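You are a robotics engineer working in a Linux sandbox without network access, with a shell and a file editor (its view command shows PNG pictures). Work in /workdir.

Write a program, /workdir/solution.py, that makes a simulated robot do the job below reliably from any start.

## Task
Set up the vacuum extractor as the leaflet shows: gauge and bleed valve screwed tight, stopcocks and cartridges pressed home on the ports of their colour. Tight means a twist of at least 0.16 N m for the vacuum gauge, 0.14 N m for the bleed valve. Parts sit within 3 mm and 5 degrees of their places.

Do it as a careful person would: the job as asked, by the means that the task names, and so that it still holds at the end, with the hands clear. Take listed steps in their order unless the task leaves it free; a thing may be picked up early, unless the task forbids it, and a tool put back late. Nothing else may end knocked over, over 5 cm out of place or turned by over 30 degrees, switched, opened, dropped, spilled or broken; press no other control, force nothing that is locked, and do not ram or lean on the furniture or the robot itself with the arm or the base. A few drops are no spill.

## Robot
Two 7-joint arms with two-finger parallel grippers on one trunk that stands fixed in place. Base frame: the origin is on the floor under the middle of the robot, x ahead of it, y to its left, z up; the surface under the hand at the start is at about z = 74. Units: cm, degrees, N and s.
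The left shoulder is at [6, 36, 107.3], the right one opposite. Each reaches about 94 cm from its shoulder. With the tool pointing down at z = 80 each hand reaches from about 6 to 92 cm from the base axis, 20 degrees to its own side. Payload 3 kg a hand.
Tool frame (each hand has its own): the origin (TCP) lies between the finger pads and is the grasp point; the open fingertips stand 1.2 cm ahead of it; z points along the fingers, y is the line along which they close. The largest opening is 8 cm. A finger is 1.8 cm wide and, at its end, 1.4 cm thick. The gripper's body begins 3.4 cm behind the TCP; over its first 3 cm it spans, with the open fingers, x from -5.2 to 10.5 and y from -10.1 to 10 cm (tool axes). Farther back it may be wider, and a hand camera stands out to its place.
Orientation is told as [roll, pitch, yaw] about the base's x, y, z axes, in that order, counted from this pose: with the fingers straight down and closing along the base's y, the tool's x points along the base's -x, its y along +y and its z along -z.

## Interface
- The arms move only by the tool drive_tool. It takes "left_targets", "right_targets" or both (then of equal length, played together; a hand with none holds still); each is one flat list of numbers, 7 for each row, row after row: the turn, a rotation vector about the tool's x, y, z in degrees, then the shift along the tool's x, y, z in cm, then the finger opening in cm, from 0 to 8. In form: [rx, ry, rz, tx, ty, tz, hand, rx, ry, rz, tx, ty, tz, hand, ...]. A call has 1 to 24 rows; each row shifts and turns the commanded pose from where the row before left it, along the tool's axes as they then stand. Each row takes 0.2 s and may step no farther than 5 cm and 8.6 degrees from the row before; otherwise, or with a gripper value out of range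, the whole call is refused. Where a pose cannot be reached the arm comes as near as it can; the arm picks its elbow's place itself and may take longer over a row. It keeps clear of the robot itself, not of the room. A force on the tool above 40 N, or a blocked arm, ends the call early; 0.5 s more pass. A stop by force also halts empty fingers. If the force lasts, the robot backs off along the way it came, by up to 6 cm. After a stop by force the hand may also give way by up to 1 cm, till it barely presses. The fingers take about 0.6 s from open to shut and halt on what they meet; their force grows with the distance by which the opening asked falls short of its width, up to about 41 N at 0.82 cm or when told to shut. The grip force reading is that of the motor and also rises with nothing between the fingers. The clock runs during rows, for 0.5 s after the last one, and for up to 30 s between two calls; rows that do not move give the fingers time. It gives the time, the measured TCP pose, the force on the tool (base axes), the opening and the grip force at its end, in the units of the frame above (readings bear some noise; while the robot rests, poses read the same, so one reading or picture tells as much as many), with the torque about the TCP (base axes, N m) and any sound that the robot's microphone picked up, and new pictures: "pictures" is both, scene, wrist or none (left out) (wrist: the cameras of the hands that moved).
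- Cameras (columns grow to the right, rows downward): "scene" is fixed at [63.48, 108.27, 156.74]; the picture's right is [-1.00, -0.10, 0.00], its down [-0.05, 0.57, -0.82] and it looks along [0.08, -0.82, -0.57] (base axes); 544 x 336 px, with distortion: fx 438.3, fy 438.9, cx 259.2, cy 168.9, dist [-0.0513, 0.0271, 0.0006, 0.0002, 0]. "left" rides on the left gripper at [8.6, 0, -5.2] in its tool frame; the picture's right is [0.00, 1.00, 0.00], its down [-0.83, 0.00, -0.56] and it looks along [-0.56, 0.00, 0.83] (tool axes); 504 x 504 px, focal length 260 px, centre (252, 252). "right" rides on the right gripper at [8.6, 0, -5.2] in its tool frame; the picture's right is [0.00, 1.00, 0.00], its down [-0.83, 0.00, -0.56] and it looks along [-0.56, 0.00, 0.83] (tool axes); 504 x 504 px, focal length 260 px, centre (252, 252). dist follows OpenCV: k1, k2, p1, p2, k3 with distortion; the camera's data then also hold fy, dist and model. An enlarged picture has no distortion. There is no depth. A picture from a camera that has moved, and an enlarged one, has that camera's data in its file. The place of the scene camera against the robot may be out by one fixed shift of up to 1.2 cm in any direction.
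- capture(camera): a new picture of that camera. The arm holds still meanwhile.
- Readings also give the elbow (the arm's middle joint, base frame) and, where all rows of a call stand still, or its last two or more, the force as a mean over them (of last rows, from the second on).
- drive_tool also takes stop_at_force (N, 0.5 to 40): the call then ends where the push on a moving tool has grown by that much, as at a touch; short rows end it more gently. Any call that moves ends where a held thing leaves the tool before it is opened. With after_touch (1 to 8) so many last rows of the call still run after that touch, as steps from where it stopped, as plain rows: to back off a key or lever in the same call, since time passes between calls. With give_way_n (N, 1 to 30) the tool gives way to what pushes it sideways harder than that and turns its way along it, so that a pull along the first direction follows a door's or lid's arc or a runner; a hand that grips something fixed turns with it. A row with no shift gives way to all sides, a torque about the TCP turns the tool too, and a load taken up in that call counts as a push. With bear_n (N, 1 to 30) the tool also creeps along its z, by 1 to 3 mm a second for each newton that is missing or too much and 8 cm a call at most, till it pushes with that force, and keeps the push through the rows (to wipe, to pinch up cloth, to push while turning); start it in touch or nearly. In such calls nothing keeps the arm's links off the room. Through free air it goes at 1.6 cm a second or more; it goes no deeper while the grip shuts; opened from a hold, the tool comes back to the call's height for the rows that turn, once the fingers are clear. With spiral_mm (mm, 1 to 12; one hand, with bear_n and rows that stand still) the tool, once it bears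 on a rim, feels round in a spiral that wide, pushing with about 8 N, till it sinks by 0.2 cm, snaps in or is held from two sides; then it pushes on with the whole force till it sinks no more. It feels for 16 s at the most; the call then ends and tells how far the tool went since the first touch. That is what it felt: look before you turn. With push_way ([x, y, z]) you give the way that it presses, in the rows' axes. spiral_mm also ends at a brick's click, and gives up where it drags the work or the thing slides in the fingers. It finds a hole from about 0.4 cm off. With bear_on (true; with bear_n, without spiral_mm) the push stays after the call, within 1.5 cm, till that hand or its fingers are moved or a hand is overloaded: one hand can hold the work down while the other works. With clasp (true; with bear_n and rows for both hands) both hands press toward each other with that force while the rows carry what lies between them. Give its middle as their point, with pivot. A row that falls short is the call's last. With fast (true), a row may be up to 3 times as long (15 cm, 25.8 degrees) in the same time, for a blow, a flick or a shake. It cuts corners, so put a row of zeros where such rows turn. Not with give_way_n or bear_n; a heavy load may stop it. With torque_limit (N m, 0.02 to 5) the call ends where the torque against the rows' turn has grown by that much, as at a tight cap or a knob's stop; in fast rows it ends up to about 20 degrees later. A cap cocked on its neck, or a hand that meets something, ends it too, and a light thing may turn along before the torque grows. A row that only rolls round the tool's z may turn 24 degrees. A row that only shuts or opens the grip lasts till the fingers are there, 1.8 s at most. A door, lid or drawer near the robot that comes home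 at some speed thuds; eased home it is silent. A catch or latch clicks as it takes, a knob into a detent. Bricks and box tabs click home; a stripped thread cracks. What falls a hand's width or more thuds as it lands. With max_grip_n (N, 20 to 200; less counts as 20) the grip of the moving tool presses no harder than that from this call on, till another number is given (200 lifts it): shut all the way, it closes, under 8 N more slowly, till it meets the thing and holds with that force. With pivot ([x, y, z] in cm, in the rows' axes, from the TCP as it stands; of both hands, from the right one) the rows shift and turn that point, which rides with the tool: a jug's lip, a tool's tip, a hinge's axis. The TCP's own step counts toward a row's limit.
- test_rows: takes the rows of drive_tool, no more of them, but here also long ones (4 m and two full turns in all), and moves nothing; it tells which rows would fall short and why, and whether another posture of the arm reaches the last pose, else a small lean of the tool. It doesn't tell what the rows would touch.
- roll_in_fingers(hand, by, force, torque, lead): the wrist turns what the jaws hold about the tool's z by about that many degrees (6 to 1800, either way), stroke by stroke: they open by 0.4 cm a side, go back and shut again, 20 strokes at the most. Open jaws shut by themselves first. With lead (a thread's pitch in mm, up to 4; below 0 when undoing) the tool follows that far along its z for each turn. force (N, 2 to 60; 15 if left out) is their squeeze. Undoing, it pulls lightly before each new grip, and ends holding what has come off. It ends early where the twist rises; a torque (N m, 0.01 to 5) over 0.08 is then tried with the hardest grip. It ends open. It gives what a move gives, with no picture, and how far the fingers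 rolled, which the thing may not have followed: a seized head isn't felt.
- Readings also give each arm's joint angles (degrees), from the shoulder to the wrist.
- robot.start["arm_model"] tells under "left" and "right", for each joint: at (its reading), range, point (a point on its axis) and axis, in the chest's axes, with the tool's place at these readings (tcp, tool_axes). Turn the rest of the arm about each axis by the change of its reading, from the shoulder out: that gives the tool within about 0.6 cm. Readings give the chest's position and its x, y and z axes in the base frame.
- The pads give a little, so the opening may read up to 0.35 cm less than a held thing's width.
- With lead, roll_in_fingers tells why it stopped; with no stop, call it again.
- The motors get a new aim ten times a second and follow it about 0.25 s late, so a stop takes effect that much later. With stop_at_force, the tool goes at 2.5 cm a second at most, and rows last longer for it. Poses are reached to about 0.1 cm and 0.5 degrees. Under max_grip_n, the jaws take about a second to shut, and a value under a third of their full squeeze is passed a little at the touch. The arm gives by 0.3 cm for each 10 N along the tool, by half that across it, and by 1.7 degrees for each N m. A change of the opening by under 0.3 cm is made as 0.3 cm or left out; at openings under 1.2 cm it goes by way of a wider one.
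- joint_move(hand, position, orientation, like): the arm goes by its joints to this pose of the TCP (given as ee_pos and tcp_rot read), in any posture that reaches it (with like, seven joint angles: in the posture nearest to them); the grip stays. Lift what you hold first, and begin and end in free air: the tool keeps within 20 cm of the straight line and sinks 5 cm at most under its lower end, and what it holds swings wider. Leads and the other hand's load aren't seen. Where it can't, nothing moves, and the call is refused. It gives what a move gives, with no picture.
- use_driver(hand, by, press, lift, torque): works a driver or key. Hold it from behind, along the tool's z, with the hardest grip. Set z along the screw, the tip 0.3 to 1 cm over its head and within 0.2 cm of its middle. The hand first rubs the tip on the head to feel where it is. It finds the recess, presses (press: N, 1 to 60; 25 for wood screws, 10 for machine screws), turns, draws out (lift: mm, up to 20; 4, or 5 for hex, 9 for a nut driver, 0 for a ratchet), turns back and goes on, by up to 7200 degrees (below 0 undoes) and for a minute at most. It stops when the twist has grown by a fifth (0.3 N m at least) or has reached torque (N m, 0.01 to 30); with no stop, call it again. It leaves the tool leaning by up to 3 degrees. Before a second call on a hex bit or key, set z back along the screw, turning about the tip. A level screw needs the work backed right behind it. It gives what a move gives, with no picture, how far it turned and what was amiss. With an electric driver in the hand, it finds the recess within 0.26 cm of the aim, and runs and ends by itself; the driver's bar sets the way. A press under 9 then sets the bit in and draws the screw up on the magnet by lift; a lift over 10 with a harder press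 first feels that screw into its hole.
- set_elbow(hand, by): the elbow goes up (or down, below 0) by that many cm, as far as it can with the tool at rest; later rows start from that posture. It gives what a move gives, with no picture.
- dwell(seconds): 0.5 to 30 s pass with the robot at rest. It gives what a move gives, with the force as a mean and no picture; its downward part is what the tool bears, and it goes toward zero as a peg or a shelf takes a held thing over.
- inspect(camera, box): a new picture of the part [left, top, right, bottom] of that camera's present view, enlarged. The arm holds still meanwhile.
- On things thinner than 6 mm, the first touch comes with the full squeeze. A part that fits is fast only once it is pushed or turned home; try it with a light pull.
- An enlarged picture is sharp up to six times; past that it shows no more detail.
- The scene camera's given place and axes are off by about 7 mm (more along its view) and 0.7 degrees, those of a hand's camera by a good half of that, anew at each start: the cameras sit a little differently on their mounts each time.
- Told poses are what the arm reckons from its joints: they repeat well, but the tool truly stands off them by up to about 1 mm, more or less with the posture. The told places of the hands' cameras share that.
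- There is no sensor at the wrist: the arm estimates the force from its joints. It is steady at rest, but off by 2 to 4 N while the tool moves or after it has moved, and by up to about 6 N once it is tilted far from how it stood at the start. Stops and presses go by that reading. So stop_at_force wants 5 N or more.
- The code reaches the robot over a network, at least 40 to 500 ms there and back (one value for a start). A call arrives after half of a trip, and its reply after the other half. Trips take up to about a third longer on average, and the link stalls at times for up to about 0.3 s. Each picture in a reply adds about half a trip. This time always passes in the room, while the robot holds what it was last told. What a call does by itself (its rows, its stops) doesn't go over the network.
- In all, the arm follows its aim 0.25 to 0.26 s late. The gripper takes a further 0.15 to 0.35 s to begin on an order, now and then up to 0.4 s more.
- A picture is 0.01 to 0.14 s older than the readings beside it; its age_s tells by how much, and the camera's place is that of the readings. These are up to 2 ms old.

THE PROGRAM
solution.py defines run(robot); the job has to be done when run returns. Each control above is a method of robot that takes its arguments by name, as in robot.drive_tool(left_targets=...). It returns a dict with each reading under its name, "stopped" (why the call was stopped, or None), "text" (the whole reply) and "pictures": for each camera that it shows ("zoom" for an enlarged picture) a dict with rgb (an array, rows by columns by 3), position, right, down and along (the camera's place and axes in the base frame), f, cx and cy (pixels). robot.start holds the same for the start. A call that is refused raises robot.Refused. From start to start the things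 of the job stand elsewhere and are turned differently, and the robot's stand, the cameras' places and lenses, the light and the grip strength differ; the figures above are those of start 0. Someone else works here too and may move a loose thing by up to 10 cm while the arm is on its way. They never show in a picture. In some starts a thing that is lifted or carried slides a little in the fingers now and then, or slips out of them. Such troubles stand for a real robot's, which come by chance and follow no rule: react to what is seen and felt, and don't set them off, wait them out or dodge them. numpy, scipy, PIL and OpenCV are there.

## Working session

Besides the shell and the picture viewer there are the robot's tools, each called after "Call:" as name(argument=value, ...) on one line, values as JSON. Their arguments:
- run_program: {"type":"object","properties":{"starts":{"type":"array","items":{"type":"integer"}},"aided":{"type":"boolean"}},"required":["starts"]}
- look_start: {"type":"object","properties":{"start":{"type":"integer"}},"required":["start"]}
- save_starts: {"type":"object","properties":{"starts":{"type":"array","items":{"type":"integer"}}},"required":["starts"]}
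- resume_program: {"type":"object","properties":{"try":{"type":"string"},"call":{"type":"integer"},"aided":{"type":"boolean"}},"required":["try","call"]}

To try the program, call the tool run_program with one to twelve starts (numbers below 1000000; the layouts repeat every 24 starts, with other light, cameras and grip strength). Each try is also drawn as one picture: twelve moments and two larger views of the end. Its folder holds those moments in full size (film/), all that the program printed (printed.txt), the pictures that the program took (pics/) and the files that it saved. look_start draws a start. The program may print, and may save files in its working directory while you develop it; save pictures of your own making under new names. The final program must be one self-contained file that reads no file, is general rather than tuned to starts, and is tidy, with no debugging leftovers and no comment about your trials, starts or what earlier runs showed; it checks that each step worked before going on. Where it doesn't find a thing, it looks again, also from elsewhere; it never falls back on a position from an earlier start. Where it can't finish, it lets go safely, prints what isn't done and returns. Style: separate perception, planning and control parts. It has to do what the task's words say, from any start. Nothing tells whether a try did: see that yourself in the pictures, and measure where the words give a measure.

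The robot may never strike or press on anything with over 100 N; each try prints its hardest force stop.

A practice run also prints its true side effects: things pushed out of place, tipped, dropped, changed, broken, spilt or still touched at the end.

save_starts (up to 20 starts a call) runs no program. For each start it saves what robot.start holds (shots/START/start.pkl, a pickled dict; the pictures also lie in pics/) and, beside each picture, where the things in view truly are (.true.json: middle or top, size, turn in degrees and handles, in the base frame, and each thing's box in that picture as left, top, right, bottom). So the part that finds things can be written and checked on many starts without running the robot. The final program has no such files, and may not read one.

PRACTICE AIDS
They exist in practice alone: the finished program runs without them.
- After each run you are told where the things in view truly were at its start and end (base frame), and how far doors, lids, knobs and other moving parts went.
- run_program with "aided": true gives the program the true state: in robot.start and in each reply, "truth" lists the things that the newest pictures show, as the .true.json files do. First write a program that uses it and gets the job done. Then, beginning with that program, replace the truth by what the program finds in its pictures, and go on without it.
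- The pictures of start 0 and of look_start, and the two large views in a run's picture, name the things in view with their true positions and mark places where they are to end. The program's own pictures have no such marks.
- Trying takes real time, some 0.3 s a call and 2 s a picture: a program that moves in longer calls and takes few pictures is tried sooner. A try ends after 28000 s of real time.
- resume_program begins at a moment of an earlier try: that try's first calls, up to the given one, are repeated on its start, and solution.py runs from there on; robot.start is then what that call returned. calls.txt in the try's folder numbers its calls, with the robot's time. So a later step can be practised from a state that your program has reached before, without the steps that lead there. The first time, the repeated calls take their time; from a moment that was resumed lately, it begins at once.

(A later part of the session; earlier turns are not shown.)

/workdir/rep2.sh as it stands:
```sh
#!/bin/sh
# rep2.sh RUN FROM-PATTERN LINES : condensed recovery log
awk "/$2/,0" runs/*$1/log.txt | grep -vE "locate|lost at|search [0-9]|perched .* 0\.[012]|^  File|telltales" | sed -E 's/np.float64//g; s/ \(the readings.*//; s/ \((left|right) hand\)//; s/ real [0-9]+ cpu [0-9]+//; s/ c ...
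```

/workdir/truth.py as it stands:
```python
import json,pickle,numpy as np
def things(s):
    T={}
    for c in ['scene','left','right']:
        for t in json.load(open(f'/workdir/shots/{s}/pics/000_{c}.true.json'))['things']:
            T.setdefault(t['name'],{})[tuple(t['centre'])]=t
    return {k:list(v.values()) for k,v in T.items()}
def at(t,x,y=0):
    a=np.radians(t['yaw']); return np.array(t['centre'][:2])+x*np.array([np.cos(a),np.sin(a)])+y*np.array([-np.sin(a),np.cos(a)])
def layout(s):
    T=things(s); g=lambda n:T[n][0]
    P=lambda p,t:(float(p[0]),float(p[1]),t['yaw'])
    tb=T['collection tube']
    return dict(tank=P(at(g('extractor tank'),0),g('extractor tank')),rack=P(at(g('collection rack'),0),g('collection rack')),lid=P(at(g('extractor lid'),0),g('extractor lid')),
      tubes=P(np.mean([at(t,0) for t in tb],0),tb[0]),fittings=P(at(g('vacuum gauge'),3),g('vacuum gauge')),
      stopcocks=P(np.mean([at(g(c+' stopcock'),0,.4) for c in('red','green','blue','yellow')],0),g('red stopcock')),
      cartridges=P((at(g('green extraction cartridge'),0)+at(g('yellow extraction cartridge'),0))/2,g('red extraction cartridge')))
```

```bash
cd /workdir && sed -n 300,580p src/5_job.py
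```

```text
            over = inv(stand.pose) @ part.pose @ hold
            self.sight(arm, stand, raised(over, max(8, 15 - over[2, 3])))
        else:
            self.travel(arm, raised(part.pose @ hold, 8))
        self.seize(arm, part, hold, WIDTH[part.kind] - 0.45, WIDTH[part.kind] + 0.25)

    def seize(self, arm, part, hold, narrowest, widest):
        """From above a part: measures it once more, then grasps it at the hold, a tool pose in its frame."""
        part.bad_holds.append(hold)
        arm.move(*[raised(part.pose @ hold, 3.5)] * 2)
        mark, view = self.measure(arm, part)
        if mark < 0.3 or not colour_fits([view], part, part.pose):
            raise Trouble(f"the {part} is not in its place")
        goal = part.pose @ hold
        arm.move(raised(goal, 2.2))
        if arm.feel(goal, step=1, stop_at_force=7) and apart(arm.pose, goal)[0] > 0.25:
            raise Trouble(f"the fingers met the {part} too early")
        arm.grasp(part, narrowest, widest)
        part.bad_holds.pop()

    def bring(self, arm, part, seat):
        """Carries the held part to the mouth of a seat."""
        base, stand = seat.base, seat.base.root
        over = raised(seat.pose @ inv(part.local), seat.depth + 2)
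        if base.kind not in STOCK:
            self.sight(arm, stand, inv(stand.pose) @ over @ frame(-7 if part.kind in LONG else 0))
        if base.kind in STOCK or part.kind in LONG:
            self.travel(arm, raised(seat.pose @ inv(part.local), seat.depth + 2))
        if self.measure_held(arm, part, [part.local])[0] < 0.3:
            raise Trouble(f"it is not clear how the {part} lies in the fingers")
        if part.kind in LONG:
            way = [pose @ inv(part.local) for pose in corner_first(raised(seat.pose, seat.depth), arm.side)]
            arm.move(way[0])
            arm.feel(*(tool for tool in way for _ in range(2)), step=0.3, stop_at_force=22)
        else:
            self.measure_seat(arm, seat)
            arm.move(raised(seat.pose @ inv(part.local), seat.depth + 0.5))

    def insert(self, arm, part, seat, grope=False):
        """Lowers the held part into the seat with a light push."""
        goal = seat.pose @ inv(part.local)
        arm.heard = ""
        arm.feel(raised(goal, -seat.push / 20), step=0.5, stop_at_force=seat.push)
        if grope and (arm.pose - goal)[2, 3] > seat.play:
            arm.drive([np.zeros(6)] * 2, bear_n=8, spiral_mm=3, push_way=(-arm.pose[2, :3]).tolist())
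            arm.feel(raised(arm.pose, (goal - arm.pose)[2, 3] - seat.push / 20), step=0.5, stop_at_force=seat.push)
        left = (arm.pose - goal)[2, 3]
        if left > seat.play and "snap" not in arm.heard:
            arm.rise(max(1, seat.depth + 1 - left))
            raise Trouble(f"the {part} stopped {left:.1f} cm short of its seat")

    def deliver(self, arm, part, seat):
        """Gets the held part into a seat; gives the seat, turned as the part is, or None if it does not go in."""
        for attempt in range(4):
            tool = plan_place(part.kind, part.local, seat, arm.side, self.others(part))[1]
            if tool is None:
                break
            met = seat._replace(spot=inv(seat.base.pose) @ tool @ part.local)
            try:
                self.bring(arm, part, met)
                self.insert(arm, part, met, attempt > 0 and part.kind not in LONG)
                return met
            except Trouble as trouble:
                if not arm.still_holds():
                    raise
                print(trouble)
        return None

    def fasten(self, arm, part, seat):
        """Screws or presses the inserted part home, if it is of that kind, and lets go of it."""
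        if part.kind in PUSH_FITS:
            for force in (20, 30):
                if "snap" not in arm.heard:
                    arm.feel(raised(arm.pose, -2.4), step=0.15, stop_at_force=force)
            if "snap" not in arm.heard:
                raise Trouble(f"the {part} did not snap home")
            # The hand backs off after a touch; the lid must not hang from it when the fingers open.
            arm.move(raised(arm.pose, min(0, (seat.pose - part.pose)[2, 3]) - 0.05))
        part.put(seat.pose, seat.base)
        if part.kind not in THREADS:
            arm.grip(OPENING[part.kind])
        elif not arm.screw(*THREADS[part.kind]):
            raise Trouble(f"the {part} does not get tight")
        part.fast = part.kind in (*THREADS, *PUSH_FITS)
        arm.rise(4)

    def pick_up(self, part):
        """Takes up a part that has fallen over."""
        side, tool, opening = plan_rescue(part, free_slots(part), self.others(part))
        arm = self.arms[side]
        arm.jaws = opening
        self.travel(arm, raised(tool, 6))
        self.seize(arm, part, inv(part.pose) @ tool, 0.3, opening)
        arm.rise(4, 1.0)
        self.measure_held(arm, part, settled_grips(part))

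    def set_down(self, arm, part):
        """Stands the held part in a free slot of its holder, or else lays it on the bench."""
        slot = plan_stand(part.kind, part.local, free_slots(part), arm.side, self.others(part))[1]
        if slot is None or self.deliver(arm, part, slot) is None:
            self.travel(arm, raised(plan_lay(part.kind, part.local, arm.side, self.others(part)), 3))
            self.lower(arm, part)
        self.abandon(arm, part)

    def lower(self, arm, part):
        """Lowers a part, if it is still held, until it touches what is below."""
        with suppress(Trouble):
            if arm.still_holds():
                arm.feel(raised(arm.pose, BENCH - 0.2 - part.points()[:, 2].min()), step=0.5, stop_at_force=6)

    def abandon(self, arm, part):
        """Opens the fingers and lifts them off a part, whose place is then in doubt."""
        part.put(part.pose, None)
        part.lost = True
        if arm.jaws == 0:
            arm.grip(max(OPENING[part.kind], arm.opening + 0.9))
        arm.feel(*[raised(arm.pose, 4)] * 2, step=1.5)


TRIES = 10


class Fitter(Handler):
    """Carries out single steps, and mends what goes wrong in them."""

    def draw_tank(self):
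        """Draws the tank to where both hands reach all its ports."""
        arm, tank = self.arms["left"], self.the("tank")
        for _ in range(TRIES):
            place = plan_tank(tank, self.others(tank))
            if apart(place, tank.pose)[0] < 1.5:
                return
            try:
                self.carry_tank(arm, tank, place)
            except Moved as trouble:
                print(trouble)
            except Trouble as trouble:
                print(trouble)
                self.lower(arm, tank)
                self.abandon(arm, tank)
                tank.pose, tank.lost = standing(tank.pose), False
                self.search(arm, [tank], tank.pose[:2, 3], (13, 13))
        raise Trouble("the tank could not be drawn within reach")

    def carry_tank(self, arm, tank, place):
        arm.jaws = OPENING["tank"]
        self.sight(arm, tank, raised(tank_grip(np.eye(4)), 9))
        hold = tank_grip(upright(tank.pose))
        arm.move(raised(hold, 2.5))
        arm.move(hold, step=1, stop_at_force=8)
        arm.grasp(tank, 0.3, WIDTH["tank"] + 0.25)
        goal = place @ inv(tank.local)
        arm.move(raised(arm.pose, 0.9), step=0.3)
        body = apply(tank.local, tank.shape.skin(1.0))
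        arm.move(*route(raised(hold, 0.9), raised(goal, 0.9), arm.side, body, self.others(tank), BENCH, 1.2), step=1.5)
        arm.move(raised(goal, 0.5))
        arm.move(raised(arm.pose, -0.9), step=0.2)
        tank.put(place, None)
        arm.grip(OPENING["tank"])
        self.sight(arm, tank, raised(tank_grip(np.eye(4)), 9))

    def install(self, part, base, spot):
        """Fits a part at a spot of its base."""
        seat = Seat(base, spot, *ENTRY[part.kind])
        for _ in range(TRIES):
            try:
                self.make_ready(part, seat)
                self.fit(self.arms[SIDE[part.kind]], part, seat)
                return
            except Missing:
                raise
            except Moved as trouble:
                print(trouble)
            except Trouble as trouble:
                print(trouble)
                self.regroup(part)
        raise Trouble(f"the {part} could not be fitted")

    def make_ready(self, part, seat):
        """Sees to it that the part's place is known and that it stands there, ready to be taken."""
        for _ in range(5):
            if isinstance(part.carrier, Arm):
                self.set_down(part.carrier, part)
            if part.lost:
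                self.find(part, seat)
            if not has_fallen_over(part):
                return
            self.pick_up(part)
        raise Trouble(f"the {part} could not be stood up")

    def fit(self, arm, part, seat):
        seated = part.carrier is seat.base
        if seated and (part.fast or part.kind not in (*THREADS, *PUSH_FITS)):
            return
        self.take(arm, part, seat)
        if seated and part.kind in THREADS:
            self.insert(arm, part, seat)
        else:
            arm.rise(4, 1.0)
            seat = self.deliver(arm, part, seat)
            if seat is None:
                raise Trouble(f"the {part} does not go in")
        self.fasten(arm, part, seat)
        mark = self.measure_seated(arm, part)[0]
        distance, angle = apart(seat.spot, part.local)
        if mark < 0.3 or distance > 0.45 or angle > 5:
            raise Trouble(f"the {part} does not sit as it should")
        part.local = frame(*part.local[:2, 3], seat.spot[2, 3], yaw_of(part.local)) if part.kind in LONG else seat.spot

    def regroup(self, part):
        """After a mishap: unless the part is still held, draws the hand off it."""
        arm = min(self.arms.values(), key=lambda arm: apart(arm.pose, part.pose)[0])
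        if not arm.still_holds():
            self.abandon(arm, part)


class Job(Fitter):
    """The leaflet's steps."""

    def __init__(self, robot):
        super().__init__(robot)
        self.ports = {}
        self.steps = [("finding the things", self.find_things), ("the rack", self.fit_rack),
                      ("the tubes", self.fit_tubes), ("the lid", self.fit_lid),
                      ("the gauge and the bleed valve", self.screw_fittings),
                      ("the stopcocks", self.fit_stopcocks), ("the cartridges", self.fit_cartridges)]

    def find_things(self):
        self.survey(self.arms["right"], "lid")
        self.ports = self.read_ports(self.arms["right"])
        self.survey(self.arms["left"], "rack")

    def fit_rack(self):
        self.draw_tank()
        self.install(self.the("rack"), self.the("tank"), frame(0, 0, TANK_FLOOR))

    def fit_tubes(self):
        for tube, x in zip(self.every("tube"), sorted(PORTS, key=abs)):
            self.install(tube, self.the("rack"), frame(x, 0, RACK_BASE))

    def fit_lid(self):
        self.draw_tank()
        self.install(self.the("lid"), self.the("tank"), frame(0, 0, TANK_RIM - LID_UNDERSIDE))

    def screw_fittings(self):
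        for kind, x in BOSSES.items():
            self.install(self.the(kind), self.the("lid"), frame(x, 0, BOSS_TOP - STEM))

    def fit_by_colour(self, kind, height):
        self.read_colours(self.arms[SIDE[kind]], kind)
        for part in sorted(self.every(kind), key=lambda part: self.ports[part.colour]):
            self.install(part, self.the("lid"), frame(self.ports[part.colour], 0, height))

    def fit_stopcocks(self):
        self.fit_by_colour("stopcock", STOPCOCK_FOOT)

    def fit_cartridges(self):
        self.fit_by_colour("cartridge", CARTRIDGE_FOOT)

    def leave(self):
        """Puts down what is still held and takes the hands away."""
        for arm in self.arms.values():
            for part in list(arm.load):
                try:
                    self.set_down(arm, part)
                except Trouble:
                    self.lower(arm, part)
                    self.abandon(arm, part)
            with suppress(Trouble):
                self.park(arm)


def run(robot):
    job = Job(robot)
    for index, (_, step) in enumerate(job.steps):
        try:
            step()
        except Exception as trouble:
            print(f"{trouble}; not done: " + ", ".join(name for name, _ in job.steps[index:]))
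            break
    job.leave()
```

```bash
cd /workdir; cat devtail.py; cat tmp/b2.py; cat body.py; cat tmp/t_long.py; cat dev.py
```

```text
# ---------------------------------------------------------------- dev only
import pickle as _pk, traceback as _tb, time as _time
LOG = []; NCALL = [0]
import builtins as _bi
_lf = []
def print(*a):
    if not _lf: _lf.append(open('log.txt', 'w'))
    _bi.print(*a, file=_lf[0], flush=True)
def say(arm, tag=''):
    r = arm.readings; h = arm.side
    st = (r.get('stopped') or '').replace('the force on the tool changed by as much as was asked', 'touch').split('; the commanded')[0].replace('stopped in ', '')
    print(tag, 'call', NCALL[0], 't', r['time'], r[h+'_ee_pos'], r[h+'_tcp_rot'], 'F', r[h+'_ft_force'], 'Tz', r[h+'_wrist_torque'][2], 'o', r[h+'_opening'], r[h+'_finger_force'], st[:130], r.get('heard') or '')
def keep(view, tag, items=()):
    LOG.append(dict(tag=tag, rgb=cv2.imencode('.jpg', view.rgb, [1, 97, cv2.IMWRITE_JPEG_SAMPLING_FACTOR, cv2.IMWRITE_JPEG_SAMPLING_FACTOR_444])[1].ravel(), told=view.told, pose=view.pose, f=view.focal, centre=view.centre, screens=[(s.solids, p) for s, p in view.screens],
                    marks=[view.project(view.edges(s, p)[0]) for s, p in items], poses=[p for s, p in items], call=NCALL[0]))
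def ps(p): return '(%.2f %.2f %.2f | yaw %.2f tilt %.2f)' % (*p[:3, 3], yaw_of(p), tilt_of(p))
def pl(p): return '(%.2f %.2f %.2f | dir %.0f tilt %.1f)' % (*p[:3, 3], bearing(p[:, 2]), tilt_of(p))
def dump(): _pk.dump(LOG, open('log.pkl', 'wb'))
def _wrap(name):
    f = getattr(Job, name)
    def g(self, arm, x, *a, **k):
        thing = x.base if name == 'measure_seat' else x
        before = thing.pose.copy()
        out = f(self, arm, x, *a, **k)
        mark, view = out
        d = inv(arm.pose if name == 'measure_held' else upright(before))
        ch = (d @ thing.pose)[:3, 3] - (d @ before)[:3, 3]
        extra = part_colour(view, thing, thing.pose) if thing.colour and name == 'measure' else ''
        print('  [%d] %s %s %.2f %s change %s rot %s' % (len(LOG), name, thing, mark, ps(thing.pose), ch.round(2), rotvec(d @ thing.pose @ inv(before) @ inv(d)).round(2)), extra)
        keep(view, f'{name} {thing}', [(thing.whole, thing.pose)]); LOG[-1]['tool'] = arm.pose; LOG[-1]['before'] = before
        return out
    setattr(Job, name, g)
for _n in ('locate', 'measure', 'measure_held', 'measure_seat', 'measure_seated'): _wrap(_n)
_sb = search_bench
def search_bench(view, shape, middle, spans):
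    r = _sb(view, shape, middle, spans)
    print('  [%d] search %.2f %s next %.2f' % (len(LOG), r[0][0], ps(r[0][1]), max([b for b, Q in r if apart(Q, r[0][1])[0] > 1] + [0])))
    keep(view, 'search', [(shape, r[0][1])]); return r
_cal = calibrate
def calibrate(groups, shape, poses):
    c, P = _cal(groups, shape, poses)
    print('  calib', c[:3, 3].round(2), rotvec(c).round(2), ps(P), [round(agreement([v], shape, P), 2) for g in groups for v in g]); return c, P
_fp = fit_perched
def fit_perched(views, part, spot):
    m, P = _fp(views, part, spot)
    print('  [%d] perched %s %.2f %s off %s' % (len(LOG), part, m, ps(P), (P - spot)[:3, 3].round(2)))
    for v in views: keep(v, f'perched {part}', [(part.shape, P)])
    return m, P
_tt = telltales
def telltales(view, part, things, count):
    r = _tt(view, part, things, count)
    print('  [%d] telltales %s' % (len(LOG), part), [p.round(1).tolist() for p in r]); keep(view, f'overview {part}')
    LOG[-1]['marks'] = [view.project(np.array(r))] if r else []; LOG[-1]['things'] = [(t.kind, t.pose) for t in things]; LOG[-1]['lost'] = part.pose
    return r
_sa = search_askew
def search_askew(views, part):
    r = _sa(views, part); print('  [%d] askew' % len(LOG), [(round(m, 2), apply(p, (0, 0, part.shape.height / 2)).round(1).tolist(), round(yaw_of(p)), round(tilt_of(p))) for m, p in r[:2]])
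    for v in views: keep(v, 'askew', [(part.shape, r[0][1])])
    return r
_so = Job.settle_on
def _s(self, part, views, fits):
    fits = sorted(fits, key=first, reverse=True); ok = _so(self, part, views, fits)
    P = part.pose if ok else fits[0][1]
    print('  [%d] settle %s %s' % (len(LOG), part, ok), pl(P), [(round(m, 2), round(tilt_of(p)), round(clearance(apply(p, part.shape.skin()), [t for t in self.others(part) if t is not part.home], from_above=False), 2)) for m, p in fits[:3]])
    for v in views: keep(v, f'settle {part}', [(part.shape, P)]); LOG[-1]['things'] = [(t.kind, t.pose) for t in self.others(part)]
    return ok
Job.settle_on = _s
def truth_of(J, part):
    T = {}
    for cam in ('scene', 'left', 'right'):
        for t in J.arms['left'].robot.capture(camera=cam).get('truth', []):
            if part.kind in t['name'] and (part.colour or '') in t['name']: T[tuple(t['centre'])] = (t['centre'], t['yaw'], t['tilt'])
    known = [apply(t.pose, (0, 0, t.shape.height / 2)) for t in J.others(part) if t.kind == part.kind]
    return [t for t in T.values() if all(np.linalg.norm(t[0] - q) > 1 for q in known)]
_find = Job.find
def _f(self, part, seat):
    mark(self, 'find ' + str(part)); print('  lost at', ps(part.pose))
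    try: _find(self, part, seat)
    finally: print('  FOUND' if not part.lost else '  NOT FOUND', part, 'on', part.carrier, 'mid', apply(part.pose, (0, 0, part.shape.height / 2)).round(1), pl(part.pose), 'truth', truth_of(self, part) if 'truth' in self.arms['left'].robot.start else '')
Job.find = _f
_pr = plan_rescue
def plan_rescue(part, slots, things):
    t = _time.process_time(); side, tool, opening = _pr(part, slots, things)
    print('  rescue', side, 'lean', split(tool, side).round(0), 'hold', (inv(part.pose) @ tool)[:3, 3].round(2), 'axis in tool', (inv(tool) @ part.pose)[:3, 2].round(2), opening, 'cpu %.0f' % (_time.process_time() - t))
    return side, tool, opening
_pl = plan_lay
def plan_lay(kind, grip, side, things):
    t = _time.process_time(); tool = _pl(kind, grip, side, things)
    print('  lay', side, tool[:3, 3].round(1), split(tool, side).round(0), pl(tool @ grip), 'cpu %.0f' % (_time.process_time() - t)); return tool
_call = Arm.call
def _c(self, control, **a):
    s = _call(self, control, **a)
    if s or control != 'drive_tool' or self.readings.get('heard'): say(self, '    ' + control[:5] + ' ' + str({k: v for k, v in a.items() if 'targets' not in k and k not in ('hand', 'push_way')}) + ' ' + str(self.readings.get('fingers rolled', '') if control != 'drive_tool' else ''))
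    self.readings.pop('heard', None)
    return s
Arm.call = _c
_mv = Arm.move
def _m(self, *goals, **k):
    _mv(self, *goals, **k); d, a = apart(self.pose, goals[-1])
    if d > 0.9 or a > 2.5: print('    !short %.2f cm %.1f deg' % (d, a), goals[-1][:3, 3].round(1), split(goals[-1], self.side).round(0), 'margin %.1f' % reach_margin(goals[-1], self.side), self.readings['text'][:200].replace('\n', ' '))
Arm.move = _m
_gr = Arm.grasp
def _g(self, thing, *a):
    try: _gr(self, thing, *a)
    finally: print('    grasp', thing, 'o', self.opening, 'call', NCALL[0])
Arm.grasp = _g
_ins = Job.insert
def _i(self, arm, part, seat, *a):
    try: _ins(self, arm, part, seat, *a)
    finally: print('    inserted', seat.base, ps(inv(seat.pose) @ part.pose), 'lean %.0f' % np.linalg.norm(split(arm.pose, arm.side)[:3]), 'yaw %.0f' % split(arm.pose, arm.side)[3], 'o', arm.opening)
Job.insert = _i
class Counted:
    def __init__(s, robot): s.r = robot; s.start = robot.start; s.Refused = robot.Refused
    def __getattr__(s, n):
        def f(**k): NCALL[0] += 1; return getattr(s.r, n)(**k)
        return f
def state_of(J):
    idx = lambda c: J.things.index(c) if c in J.things else (c.side if c is not None else None)
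    return dict(things=[(t.kind, t.colour, t.pose.round(5).tolist(), idx(t.carrier), idx(t.home), t.lost, t.fast, [h.round(4).tolist() for h in t.bad_holds]) for t in J.things], arms=[(a.correction.tolist(), a.jaws, a.width) for a in J.arms.values()], ports=J.ports, done=[J.things.index(t) for t in DONE], call=NCALL[0])
DONE = []
def load_state(J, S):
    J.things = [Thing(e[0], np.array(e[2])) for e in S['things']]
    for t, (k, c, p, i, h, lost, fast, bad) in zip(J.things, S['things']):
        t.colour, t.lost, t.fast, t.home, t.bad_holds = c, lost, fast, None if h is None else J.things[h], [np.array(b) for b in bad]
        if i is not None: t.put(np.array(p), J.arms[i] if isinstance(i, str) else J.things[i])
    for a, (c, j, w) in zip(J.arms.values(), S['arms']): a.correction, a.jaws, a.width = np.array(c), j, w
    J.ports = S['ports']; DONE[:] = [J.things[i] for i in S['done']]; NCALL[0] = S['call']
_T0 = _time.time(); STATES = {}
def mark(J, name):
    print('== %s call %d t %.0f real %.0f cpu %.0f' % (name, NCALL[0], J.arms['left'].readings['time'], _time.time() - _T0, _time.process_time()))
    STATES[NCALL[0]] = state_of(J); _pk.dump(STATES, open('states.pkl', 'wb'))
_inst = Job.install
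def _in(self, part, *a):
    if part in DONE: return
    mark(self, str(part)); _inst(self, part, *a); DONE.append(part)
Job.install = _in
_dt = Job.draw_tank
def _d(self): mark(self, 'tank'); return _dt(self)
Job.draw_tank = _d

# forced slips: SLIPS[part] = rows of motion after the grasp at which the fingers open for a moment
SLIPS = {}
_drive = Arm.drive
def _dr(self, rows, **o):
    part = self.load[0] if self.load else None
    if part in SLIPS and not o and any(np.abs(r).max() > 0 for r in rows):
        k = SLIPS[part]
        if k >= len(rows): SLIPS[part] -= len(rows)
        else:
            del SLIPS[part]
            rows = [*rows, *[np.zeros(6)] * 3][:k + 3][-24:]; k = len(rows) - 3
            self.call('drive_tool', **{self.side + '_targets': [float(v) for i, r in enumerate(rows) for v in (*r, 0 if i < k else min(8, self.width + 1))]})
            print('!! FORCED SLIP', part, ps(part.pose))
            rows = [np.zeros(6)] * 6
    return _drive(self, rows, **o)
Arm.drive = _dr
SEED = 2; MODES = ['rt', 'lg', 's', 's', 'c']; TRIES = 4

def run(robot):
    J = Job(Counted(robot)); rng = np.random.default_rng(int(abs(robot.start['left_ee_pos'][0]) * 1000) + SEED)
    mode = MODES[int(rng.integers(len(MODES)))]; print('MODE', mode); fails = []
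    def attempt(part, base, spot, slip):
        if len(fails) > 1: return
        if slip: SLIPS[part] = int(rng.choice([1, 2, 3, 4, 5, 6, 7, 8, 9, 10, 11, 13] if part.kind not in LONG else [6, 8, 10, 11, 12, 13, 14]))
        try: J.install(part, base, spot); print('RESULT ok', part, 'slip' if slip else ''); return True
        except Exception:
            print('RESULT FAIL', part, _tb.format_exc()[-300:]); SLIPS.pop(part, None); fails.append(part)
            J.leave(); part.lost = False
            if part.carrier is not None: part.put(part.pose, None)
    try:
        J.find_things(); J.draw_tank(); tank, rack, lid = map(J.the, ('tank', 'rack', 'lid'))
        if 'r' in mode or 't' in mode or apart(plan_tank(tank, J.others(tank, rack)), tank.pose)[0] > 3:
            if attempt(rack, tank, frame(0, 0, TANK_FLOOR), 'r' in mode) and 't' in mode:
                for tube, x in list(zip(J.every('tube'), sorted(PORTS, key=abs)))[:3]: attempt(tube, rack, frame(x, 0, RACK_BASE), True)
        if set(mode) & set('lgsc'):
            J.draw_tank()
            if attempt(lid, tank, frame(0, 0, TANK_RIM - LID_UNDERSIDE), 'l' in mode):
                if 'g' in mode:
                    if rack.carrier is None: pass
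                    for kind, x in BOSSES.items(): attempt(J.the(kind), lid, frame(x, 0, BOSS_TOP - STEM), True)
                if 's' in mode or 'c' in mode:
                    J.read_colours(J.arms['right'], 'stopcock'); ok = []
                    for part in sorted(J.every('stopcock'), key=lambda part: J.ports[part.colour])[:3]:
                        if attempt(part, lid, frame(J.ports[part.colour], 0, STOPCOCK_FOOT), 's' in mode): ok.append(part.colour)
                    if 'c' in mode:
                        J.read_colours(J.arms['right'], 'cartridge')
                        for part in sorted(J.every('cartridge'), key=lambda part: J.ports[part.colour]):
                            if part.colour in ok: attempt(part, lid, frame(J.ports[part.colour], 0, CARTRIDGE_FOOT), True)
        J.leave(); print('DONE')
    except Exception:
        print(_tb.format_exc()[-900:])
    mark(J, 'end'); dump()

def run(robot):
    J = Job(Counted(robot))
    try:
        for name, step in J.steps: step()
        print('DONE')
    except Exception:
        print(_tb.format_exc()[-900:])
        for arm in J.arms.values(): say(arm, 'end'); keep(arm.look(), 'end')
    try: J.leave()
    except Exception: print(_tb.format_exc()[-900:])
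    mark(J, 'end'); dump()
from dev import *
import sys
def search_askew(views, shape, lost, count=12, step=1.2):
    middle = frame(0, 0, shape.height / 2)
    centre = frame(*lost[:2, 3], BENCH + 9)
    poses = [centre @ turn(0, 0, yaw_of(lost) + yaw) @ turn(0, pitch, 0) @ turn(roll, 0, 0) @ inv(middle)
             for yaw in range(-88, 89, 8) for pitch in (0, 10, -10, 20, -20, 32, -32) for roll in ROLLS]
    rough = candidates(views, shape, poses, (14, 14, 8), step, count, alike=25)
    out=[]
    for guess in rough:
        near = candidates(views, shape, tipped(guess, shape.height / 2, (0, 5, 10), 5, (-4, 0, 4)), (1, 1, 1), 0.4)[0]
        out.append(near)
    return rough, list(refine(views, shape, out, shape.height / 2, (0, -2, 2)))
pl=lambda p,sh:'(%.1f %.1f %.1f yaw %.0f tilt %.0f)'%(*apply(p,(0,0,sh.height/2)),yaw_of(p),tilt_of(p))
ims=[];tags=[]
for run,idx,kind,lost in (('028_start103',(20,23),'lid',frame(68.9,-2.8,87,-78)),('028_start107',(15,18),'rack',frame(70.8,14.9,87,-74)),('028_start102',(22,25),'rack',frame(72,11.1,87,-81))):
    L=logs(run); views=[load_view(L[i]) for i in idx]; sh=SHAPES[kind]; t=time.time()
    ROLLS=(0,20,-20) if kind=='lid' else (0,20,-20,45,-45,75,-75,106,-106)
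    rough,fits=search_askew(views,sh,lost)
    print(run,[L[i]['tag'] for i in idx],'%.0fs'%(time.time()-t))
    for r,(m,p) in zip(rough,fits): print('  ',pl(r,sh),'%.2f'%m,pl(p,sh))
    m,p=max(fits,key=first)
    for v in views: ims.append(overlay(v,[(sh,p)],1.1)); tags.append(run)
montage(ims,'tmp/m.png',3,0.8,tags)
"""helpers for offline work: from dev import *"""
import glob,pickle,time
_src=''.join(open(f).read() for f in sorted(glob.glob('/workdir/src/[1-5]_*.py')))
exec(compile(_src,'solution','exec'))
from tools_montage import montage
from truth import layout
def overlay(view,items,gain=1.3,r=14):
    im=cv2.convertScaleAbs(view.rgb[...,::-1],alpha=gain)
    for shape,pose in items:
        for u in view.project(view.edges(shape,pose)[0]): cv2.circle(im,tuple((u*16).astype(int)),r,(255,0,255),-1,cv2.LINE_AA,4)
    return im
def load_view(p):
    v=View.__new__(View); v.rgb=p['rgb'] if p['rgb'].ndim==3 else cv2.imdecode(p['rgb'],1); v.smooth=cv2.GaussianBlur(v.rgb.astype(np.float32),(0,0),0.8)
    v.told,v.pose,v.focal,v.centre=p['told'],p['pose'],p['f'],p['centre']; v.size=np.array(v.rgb.shape[1::-1]); v.fields={}; v.screens=[]
    for sol,P in p['screens']:
        s=Shape(); s.solids=sol; v.screens.append((s,P))
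    return v
def logs(run): return pickle.load(open(glob.glob(f'/workdir/runs/*{run}*/log.pkl')[-1],'rb'))
def world(run,call):
    S=pickle.load(open(glob.glob(f'/workdir/runs/*{run}*/states.pkl')[-1],'rb'))[call]
    T=[Thing(e[0],np.array(e[2])) for e in S['things']]
    for t,(k,c,p,i,h,lost,fast,bad) in zip(T,S['things']):
        t.colour,t.lost,t.fast,t.home,t.bad_holds=c,lost,fast,None if h is None else T[h],[np.array(b) for b in bad]
        if isinstance(i,int): t.put(np.array(p),T[i])
    return T
```

```bash
cd /workdir && ./rep2.sh 030_start111 "== rack" 50 200; echo; ./rep2.sh 030_start116 "== rack" 40 200; echo; ./rep2.sh 030_start115 "== rack" 40 200
```

```text
== rack call 42 t 100
  [12] measure rack 0.87 (59.24 32.15 73.98 | yaw -87.21 tilt 0.07) rot [0.06 0.05 0.08] 
    grasp rack o 1.35 call 49
!! FORCED SLIP rack (66.43 17.63 87.26 | yaw -93.31 tilt 0.28)
the rack slipped in the fingers
== find rack call 56 t 126
  [13] askew [(0.86, [55.2, 20.3, 76.4], -91, 109), (0.84, [55.6, 20.2, 76.3], -91, 110)]
  [15] settle rack True (63.54 20.08 80.91 | dir 179 tilt 123.8) [(0.8, 109, (-0.53)), (0.8, 109, (-0.55)), (0.51, 124, (-0.27))]
  FOUND rack on None mid [59.4 20.1 78.1] (63.54 20.08 80.91 | dir 179 tilt 123.8) truth 
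  rescue left lean [  -1.  -52.   -0. -181.] hold [0.   0.19 8.66] axis in tool [-0.95 -0.   -0.31] 2.0 cpu 1
  [19] measure rack 0.40 (63.43 20.08 80.91 | yaw -90.89 tilt 123.80) rot [-0.01 -0.   -0.01] 
    drive {'stop_at_force': 7}  call 70 t 191.9 [56.24, 20.13, 76.78] [0.2, 52.0, 179.6] F [-1.7, 1.2, -1.8] Tz -0.08 o 2.01 0.0 row 3: touch 
the fingers met the rack too early
== find rack call 71 t 193
  [20] askew [(0.85, [55.0, 20.2, 75.6], -92, 103), (0.76, [56.0, 20.7, 77.3], -89, 114)]
  [22] settle rack True (59.93 19.99 77.38 | dir 178 tilt 108.5) [(0.78, 109, (-0.45)), (0.63, 109, (-0.46)), (0.5, 125, (-0.29))]
  FOUND rack on None mid [55.2 20.2 75.8] (59.93 19.99 77.38 | dir 178 tilt 108.5) truth 
  rescue left lean [  -2.  -52.   -0. -182.] hold [0.   1.18 9.17] axis in tool [-0.83 -0.   -0.55] 2.0 cpu 0
  [26] measure rack 0.72 (59.98 20.01 77.37 | yaw -92.20 tilt 108.70) rot [0.17 0.03 0.01] 
    grasp rack o 1.29 call 87
  [27] measure_held rack 0.88 (58.84 20.17 84.78 | yaw -92.28 tilt 138.24) rot [ 0.13 29.73  0.05] 
  lay left [60. 21. 85.] [ -53.    9.    0. -100.] (60.36 23.76 75.92 | dir -100 tilt 32.3) cpu 1
the left arm refused: row 11 steps farther than a row can; nothing moved
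  lay left [60. 21. 85.] [ -53.    9.    0. -100.] (60.36 23.76 75.92 | dir -100 tilt 32.3) cpu 2
the left arm refused: row 11 steps farther than a row can; nothing moved
RESULT FAIL rack ile "solution.py", line 2113, in _in
    mark(self, str(part)); _inst(self, part, *a); DONE.append(part)
                           ~~~~~^^^^^^^^^^^^^^^^
    raise Trouble(f"the {part} could not be fitted")
<run_path>.Trouble: the rack could not be fitted

  lay left [60. 21. 85.] [ -53.    9.    0. -100.] (60.36 23.76 75.92 | dir -100 tilt 32.3) cpu 1
DONE
== end call 100 t 297

== rack call 40 t 102
  [11] measure rack 0.91 (57.61 33.47 74.01 | yaw -90.98 tilt 0.09) rot [-0.06  0.04 -0.01] 
    grasp rack o 1.33 call 47
!! FORCED SLIP rack (66.15 19.84 87.29 | yaw -85.49 tilt 0.53)
the rack slipped in the fingers
== find rack call 54 t 129
  [12] askew [(0.84, [55.3, 29.8, 78.7], -87, 113), (0.82, [54.6, 29.9, 75.8], -88, 110)]
  [14] settle rack True (59.38 30.16 77.56 | dir -177 tilt 109.5) [(0.81, 109, (-0.42)), (0.53, 114, (0.4)), (0.47, 103, (-1.06))]
  FOUND rack on None mid [54.6 29.9 75.9] (59.38 30.16 77.56 | dir -177 tilt 109.5) truth 
  rescue left lean [   2.  -40.    0. -177.] hold [0.   0.92 8.41] axis in tool [-0.94  0.   -0.35] 2.0 cpu 0
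  [18] measure rack 0.86 (59.33 30.14 77.56 | yaw -87.45 tilt 109.58) rot [ 0.1   0.   -0.06] 
    grasp rack o 1.3 call 69
  [19] measure_held rack 0.95 (59.01 30.25 83.52 | yaw -87.03 tilt 124.92) rot [ 0.17 15.44 -0.14] 
  lay left [60.  42.  84.1] [-47. -27.  -0. -60.] (58.23 44.93 75.87 | dir -60 tilt 31.1) cpu 1
the left arm refused: row 5 steps farther than a row can; nothing moved
  lay left [60.  42.  84.1] [-47. -27.  -0. -60.] (58.23 44.93 75.87 | dir -60 tilt 31.1) cpu 2
the left arm refused: row 5 steps farther than a row can; nothing moved
  lay left [60.  42.  84.1] [-47. -27.  -0. -60.] (58.23 44.93 75.87 | dir -60 tilt 31.1) cpu 1
the left arm refused: row 5 steps farther than a row can; nothing moved
RESULT FAIL rack ile "solution.py", line 2113, in _in
    mark(self, str(part)); _inst(self, part, *a); DONE.append(part)
                           ~~~~~^^^^^^^^^^^^^^^^
    raise Trouble(f"the {part} could not be fitted")
<run_path>.Trouble: the rack could not be fitted

  lay left [60.  42.  84.1] [-47. -27.  -0. -60.] (58.23 44.93 75.87 | dir -60 tilt 31.1) cpu 2
DONE
== end call 84 t 233

== rack call 40 t 102
  [11] measure rack 0.90 (60.27 29.95 73.99 | yaw -92.64 tilt 0.18) rot [-0.06 -0.13 -0.09] 
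    grasp rack o 1.35 call 47
!! FORCED SLIP rack (66.61 17.64 87.33 | yaw -91.44 tilt 0.19)
the rack slipped in the fingers
== find rack call 54 t 130
  [12] askew [(0.86, [63.9, 27.4, 84.2], -88, 31), (0.56, [81.3, 31.5, 71.2], -94, 111)]
  [14] settle rack True (63.99 24.89 79.90 | dir 91 tilt 31.1) [(0.87, 31, (-0.03)), (0.58, 103, (-6.71)), (0.28, 114, (-8.85))]
  FOUND rack on None mid [63.9 27.5 84.2] (63.99 24.89 79.90 | dir 91 tilt 31.1) truth 
  [18] measure rack 0.89 (64.05 24.90 79.92 | yaw -88.17 tilt 31.14) rot [ 0.01 -0.04 -0.18] 
    drive {'stop_at_force': 7}  call 68 t 195.8 [63.93, 29.83, 90.24] [-31.3, 0.1, 1.8] F [0.9, 2.9, -1.0] Tz -0.25 o 2.5 0.1 row 2: touch 
the fingers met the rack too early
== find rack call 69 t 197
  [19] askew [(0.88, [63.9, 27.5, 84.3], -88, 31), (0.88, [63.9, 27.5, 84.3], -88, 31)]
  [21] settle rack True (63.98 24.99 79.89 | dir 91 tilt 31.0) [(0.88, 31, (-0.03)), (0.88, 31, (-0.03)), (0.4, 125, (-3.07))]
  FOUND rack on None mid [63.9 27.6 84.2] (63.98 24.99 79.89 | dir 91 tilt 31.0) truth 
  [25] measure rack 0.87 (64.07 24.97 79.90 | yaw -88.29 tilt 31.09) rot [ 0.32 -0.08 -0.04] 
    drive {'stop_at_force': 7}  call 83 t 266.6 [64.01, 29.84, 90.24] [30.8, 0.0, -178.7] F [0.2, 2.9, 2.9] Tz -0.06 o 2.5 0.6 row 2: touch 
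the fingers met the rack too early
== find rack call 84 t 268
  [26] askew [(0.88, [63.9, 27.6, 84.3], -88, 31), (0.88, [63.9, 27.6, 84.3], -88, 31)]
  [28] settle rack True (64.00 25.02 79.90 | dir 91 tilt 30.9) [(0.88, 31, (-0.0)), (0.88, 31, (-0.0)), (0.4, 125, (-3.1))]
  FOUND rack on None mid [64.  27.6 84.2] (64.00 25.02 79.90 | dir 91 tilt 30.9) truth 
  [32] measure rack 0.89 (64.06 25.04 79.91 | yaw -88.51 tilt 31.01) rot [ 0.06 -0.07 -0.31] 
    drive {'stop_at_force': 7}  call 99 t 340.6 [64.09, 29.9, 90.13] [-31.0, 0.3, 1.2] F [0.2, 1.7, -2.3] Tz -0.16 o 2.5 0.1 row 2: touch 
the fingers met the rack too early
RESULT FAIL rack ile "solution.py", line 2113, in _in
    mark(self, str(part)); _inst(self, part, *a); DONE.append(part)
                           ~~~~~^^^^^^^^^^^^^^^^
    raise Trouble(f"the {part} could not be fitted")
<run_path>.Trouble: the rack could not be fitted

DONE
== end call 101 t 345
```

```bash
cd /workdir && for s in 113 117 119; do ./rep2.sh 030_start$s "== rack" 14 200; grep "lost at" runs/*030_start$s/log.txt; echo; done; ./rep2.sh 030_start110 "== red stopcock" 60 200
```

```text
== rack call 40 t 96
  [11] measure rack 0.93 (61.77 34.65 74.00 | yaw -96.50 tilt 0.05) rot [-0.05 -0.01 -0.03] 
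    grasp rack o 1.35 call 47
    drive {}  call 49 t 111.7 [61.78, 34.69, 96.56] [0.0, 0.3, -6.8] F [-0.4, -0.3, 1.9] Tz -0.1 o 2.34 0.0  thud
!! FORCED SLIP rack (61.77 34.64 87.18 | yaw -96.50 tilt 0.15)
the rack slipped in the fingers
== find rack call 54 t 121
  [12] askew [(0.61, [61.1, 34.3, 76.0], -100, 86), (0.58, [69.2, 32.3, 76.9], -93, 93)]
  [14] settle rack False (64.11 32.84 76.36 | dir -5 tilt 102.6) [(0.48, 103, (-7.21)), (0.46, 102, (-5.96)), (0.39, 87, (-8.38))]
  [18] askew [(0.57, [61.6, 37.0, 78.8], -88, 102), (0.51, [61.9, 34.7, 74.0], -93, 104)]
  [20] settle rack False (66.85 30.09 72.51 | dir 172 tilt 95.3) [(0.42, 95, (-6.06)), (0.4, 102, (-8.26)), (0.28, 103, (-3.97))]
  [24] askew [(0.43, [60.2, 39.5, 72.2], -89, 89), (0.43, [59.6, 33.1, 74.0], -93, 69)]
  [26] settle rack False (64.21 33.27 72.01 | dir 174 tilt 71.4) [(0.28, 71, (-7.64)), (0.25, 71, (-7.58)), (0.15, 98, (-10.36))]
  [30] askew [(0.78, [62.9, 47.8, 74.9], -104, 69), (0.68, [63.8, 40.7, 80.0], -110, 66)]
  lost at (61.79 34.64 87.17 | yaw -96.50 tilt 0.15)

== rack call 40 t 97
  [11] measure rack 0.91 (60.59 32.36 74.01 | yaw -88.78 tilt 0.05) rot [0.03 0.04 0.07] 
    grasp rack o 1.33 call 47
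    drive {}  call 49 t 114.4 [62.4, 27.16, 96.69] [0.3, 0.0, -2.6] F [-0.1, 0.7, 0.5] Tz -0.05 o 2.35 0.0  thud
!! FORCED SLIP rack (62.42 27.24 87.23 | yaw -92.88 tilt 0.24)
the rack slipped in the fingers
== find rack call 54 t 124
  [12] askew [(0.65, [59.4, 31.5, 73.4], -94, 84), (0.63, [59.3, 34.2, 73.1], -84, 85)]
  [14] settle rack False (62.51 30.71 74.88 | dir -4 tilt 94.0) [(0.45, 94, (-9.75)), (0.43, 84, (-11.21)), (0.4, 85, (-11.97))]
  [18] askew [(0.52, [59.2, 33.3, 74.2], -85, 96), (0.47, [62.5, 31.1, 74.2], -79, 107)]
  [20] settle rack False (64.26 32.93 74.64 | dir -178 tilt 94.3) [(0.38, 94, (-7.77)), (0.35, 113, (-9.94)), (0.28, 119, (-7.26))]
  [24] askew [(0.61, [75.3, 30.8, 79.6], -25, 111), (0.57, [75.6, 34.3, 74.2], -100, 126)]
  [26] settle rack False (79.51 35.56 76.97 | dir -163 tilt 125.7) [(0.3, 126, (-6.34)), (0.14, 120, (-3.42)), (0.08, 117, (0.96))]
  [30] askew [(0.55, [63.6, 28.5, 83.6], -25, 91), (0.53, [65.6, 36.5, 78.0], -32, 106)]
  lost at (62.45 27.24 87.33 | yaw -92.88 tilt 0.19)

== rack call 42 t 101
  [12] measure rack 0.90 (59.47 36.81 73.99 | yaw -98.01 tilt 0.08) rot [-0.02  0.07  0.1 ] 
    grasp rack o 1.36 call 49
    drive {}  call 51 t 117.6 [62.03, 32.01, 96.67] [0.1, 0.0, -3.2] F [0.7, -1.2, -0.9] Tz -0.09 o 2.35 0.1  thud
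!! FORCED SLIP rack (61.97 31.99 87.22 | yaw -93.41 tilt 0.17)
the rack slipped in the fingers
== find rack call 56 t 127
  [13] askew [(0.6, [62.0, 36.0, 75.2], -97, 123), (0.59, [57.3, 36.2, 74.7], -101, 80)]
  [15] settle rack False (62.54 35.69 73.78 | dir 172 tilt 80.3) [(0.43, 80, (-9.63)), (0.41, 134, (-3.98)), (0.36, 84, (-6.42))]
  [19] askew [(0.61, [59.6, 38.3, 75.6], -91, 99), (0.55, [59.3, 34.8, 74.1], -96, 99)]
  [21] settle rack False (61.15 33.14 77.04 | dir -8 tilt 109.9) [(0.52, 110, (-3.53)), (0.35, 99, (-8.05)), (0.34, 95, (-7.07))]
  [25] askew [(0.46, [64.9, 16.5, 73.0], -71, 80), (0.43, [56.6, 16.3, 73.9], -71, 95)]
  [27] settle rack False (61.81 17.02 73.27 | dir -160 tilt 97.2) [(0.31, 97, (-4.23)), (0.3, 81, (-6.44)), (0.25, 80, (-7.8))]
  [31] askew [(0.63, [63.1, 34.4, 84.3], -135, 68), (0.47, [63.2, 43.7, 75.3], -129, 71)]
  lost at (61.97 31.98 87.22 | yaw -93.41 tilt 0.17)

== red stopcock call 64 t 165
  [18] measure red stopcock 0.68 (66.12 -20.75 74.65 | yaw -92.25 tilt 0.09) rot [ 0.08  0.01 -0.2 ] red
    grasp red stopcock o 0.99 call 71
!! FORCED SLIP red stopcock (66.10 -20.74 87.18 | yaw -92.25 tilt 0.15)
the red stopcock slipped in the fingers
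== find red stopcock call 78 t 194
  [23] settle red stopcock True (65.16 -19.68 76.37 | dir 157 tilt 124.2) [(0.52, 124, (-0.1)), (0.46, 56, (-0.6)), (0.4, 107, (-0.23))]
  FOUND red stopcock on None mid [ 63.8 -19.1  75.4] (65.16 -19.68 76.37 | dir 157 tilt 124.2) truth 
  rescue right lean [  0.   0.   0. -23.] hold [0.63 0.55 3.1 ] axis in tool [0.83 0.   0.56] 2.0 cpu 1
  [25] measure red stopcock 0.53 (65.18 -19.68 76.38 | yaw -146.37 tilt 124.28) rot [ 0.08  0.02 -0.13] red
    grasp red stopcock o 1.14 call 98
  [26] measure_held red stopcock 0.59 (65.04 -19.54 80.56 | yaw -124.13 tilt 124.34) rot [-23.78   0.15 -17.22] 
  lay right [ 60. -42.  76.] [-29. -17.  -0. 120.] (58.36 -39.34 75.36 | dir -59 tilt 90.1) cpu 2
== find red stopcock call 106 t 307
  [28] settle red stopcock True (58.16 -39.20 74.57 | dir -62 tilt 89.8) [(0.4, 90, (-0.04)), (0.4, 90, (-0.05)), (0.4, 90, (-0.05))]
  FOUND red stopcock on None mid [ 59.  -40.7  74.6] (58.16 -39.20 74.57 | dir -62 tilt 89.8) truth 
  rescue right lean [ 46.  24.   0. -62.] hold [ 1.07 -0.1   3.16] axis in tool [-0.61 -0.   -0.79] 2.75 cpu 1
  [30] measure red stopcock 0.37 (58.14 -39.10 74.58 | yaw -152.43 tilt 89.82) rot [ -0.36 -36.03   0.22] red
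the right arm refused: row 1 steps farther than a row can; nothing moved
== find red stopcock call 119 t 367
  [32] settle red stopcock True (58.17 -39.18 74.62 | dir -62 tilt 89.8) [(0.4, 90, (0.01)), (0.4, 90, (0.0)), (0.4, 90, (0.0))]
  FOUND red stopcock on None mid [ 59.  -40.7  74.6] (58.17 -39.18 74.62 | dir -62 tilt 89.8) truth 
  rescue right lean [  0.   0.   0. 118.] hold [ 0.77 -0.18  3.  ] axis in tool [ 1. -0. -0.] 2.75 cpu 1
  [34] measure red stopcock 0.55 (58.12 -39.18 74.63 | yaw 28.28 tilt 89.90) rot [0.13 0.05 0.17] red
    grasp red stopcock o 1.92 call 133
  [35] measure_held red stopcock 0.67 (58.07 -39.21 78.66 | yaw 27.38 tilt 90.13) rot [ 1.34 -0.23 -0.07] 
  lay right [ 60.  -42.   75.3] [  0.   0.   0. 100.] (59.06 -39.08 74.69 | dir -80 tilt 89.9) cpu 2
    drive {'stop_at_force': 6}  call 138 t 457.3 [60.01, -41.97, 75.26] [0.1, 0.2, 100.2] F [-0.2, 1.2, 2.2] Tz 0.26 o 1.92 26.5 row 7: touch 
== find red stopcock call 140 t 461
  [37] settle red stopcock True (59.12 -39.08 74.51 | dir -79 tilt 87.8) [(0.38, 88, (-0.05)), (0.36, 90, (-0.03)), (0.36, 90, (-0.03))]
  FOUND red stopcock on None mid [ 59.4 -40.8  74.6] (59.12 -39.08 74.51 | dir -79 tilt 87.8) truth 
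  rescue right lean [  0.   0.   0. 101.] hold [ 0.67 -0.45  3.03] axis in tool [ 1.   -0.   -0.04] 2.75 cpu 1
  [39] measure red stopcock 0.43 (59.10 -39.09 74.51 | yaw 19.99 tilt 87.92) rot [  7.87 -13.96  -0.68] red
    drive {'stop_at_force': 7}  call 153 t 521.7 [60.25, -41.98, 75.99] [15.8, 0.0, 99.9] F [0.6, -2.1, 2.3] Tz 0.0 o 2.82 0.1 row 3: touch 
the fingers met the red stopcock too early
== find red stopcock call 154 t 523
  [41] settle red stopcock True (59.15 -39.09 74.37 | dir -80 tilt 81.5) [(0.35, 82, (-0.12)), (0.34, 87, (-0.04)), (0.34, 90, (-0.03))]
  FOUND red stopcock on None mid [ 59.4 -40.8  74.6] (59.15 -39.09 74.37 | dir -80 tilt 81.5) truth 
  rescue right lean [ 51.   9.   0. -80.] hold [ 0.21 -0.7   3.27] axis in tool [-0.49 -0.   -0.87] 2.0 cpu 2
  [43] measure red stopcock 0.38 (59.17 -39.07 74.37 | yaw 147.32 tilt 81.55) rot [  2.88 -63.29  -9.31] red
    drive {}  call 166 t 583.7 [59.71, -42.33, 79.05] [49.8, 22.3, -0.2] F [-2.6, -1.3, -2.0] Tz -0.19 o 2.01 0.0 row 11: the force on the tool passed its limit at 40 N
the right hand met something on its way
RESULT FAIL red stopcock ution.py", line 2113, in _in
    mark(self, str(part)); _inst(self, part, *a); DONE.append(part)
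                           ~~~~~^^^^^^^^^^^^^^^^
    raise Trouble(f"the {part} could not be fitted")
<run_path>.Trouble: the red stopcock could not be fitted

== yellow stopcock call 168 t 589
  [45] measure yellow stopcock 0.69 (66.44 -11.75 74.65 | yaw -92.35 tilt 0.08) rot [ 0.08 -0.01 -0.33] yellow
    grasp yellow stopcock o 1.02 call 175
    drive {}  call 177 t 606.9 [66.11, -9.37, 93.02] [0.0, 0.1, 85.6] F [-2.4, 0.5, 0.4] Tz 0.13 o 2.01 0.0  thud
!! FORCED SLIP yellow stopcock (66.11 -9.34 88.94 | yaw -94.65 tilt 0.23)
the yellow stopcock slipped in the fingers
== find yellow stopcock call 182 t 617
  FOUND yellow stopcock on stopcock holder mid [ 66.5 -11.8  76.4] (66.54 -11.75 74.61 | dir -50 tilt 0.3) truth 
  [50] measure yellow stopcock 0.69 (66.49 -11.78 74.64 | yaw -93.61 tilt 0.14) rot [ 0.2  -0.13 -0.13] yellow
    grasp yellow stopcock o 0.99 call 196
  [52] measure_held yellow stopcock 0.67 (63.73 7.85 89.85 | yaw -110.53 tilt 0.84) rot [-1.09  0.25  0.61] 
  [53] measure_seat lid 0.86 (62.85 5.21 83.31 | yaw -110.20 tilt 0.02) rot [ 0.    0.   -0.02] 
```

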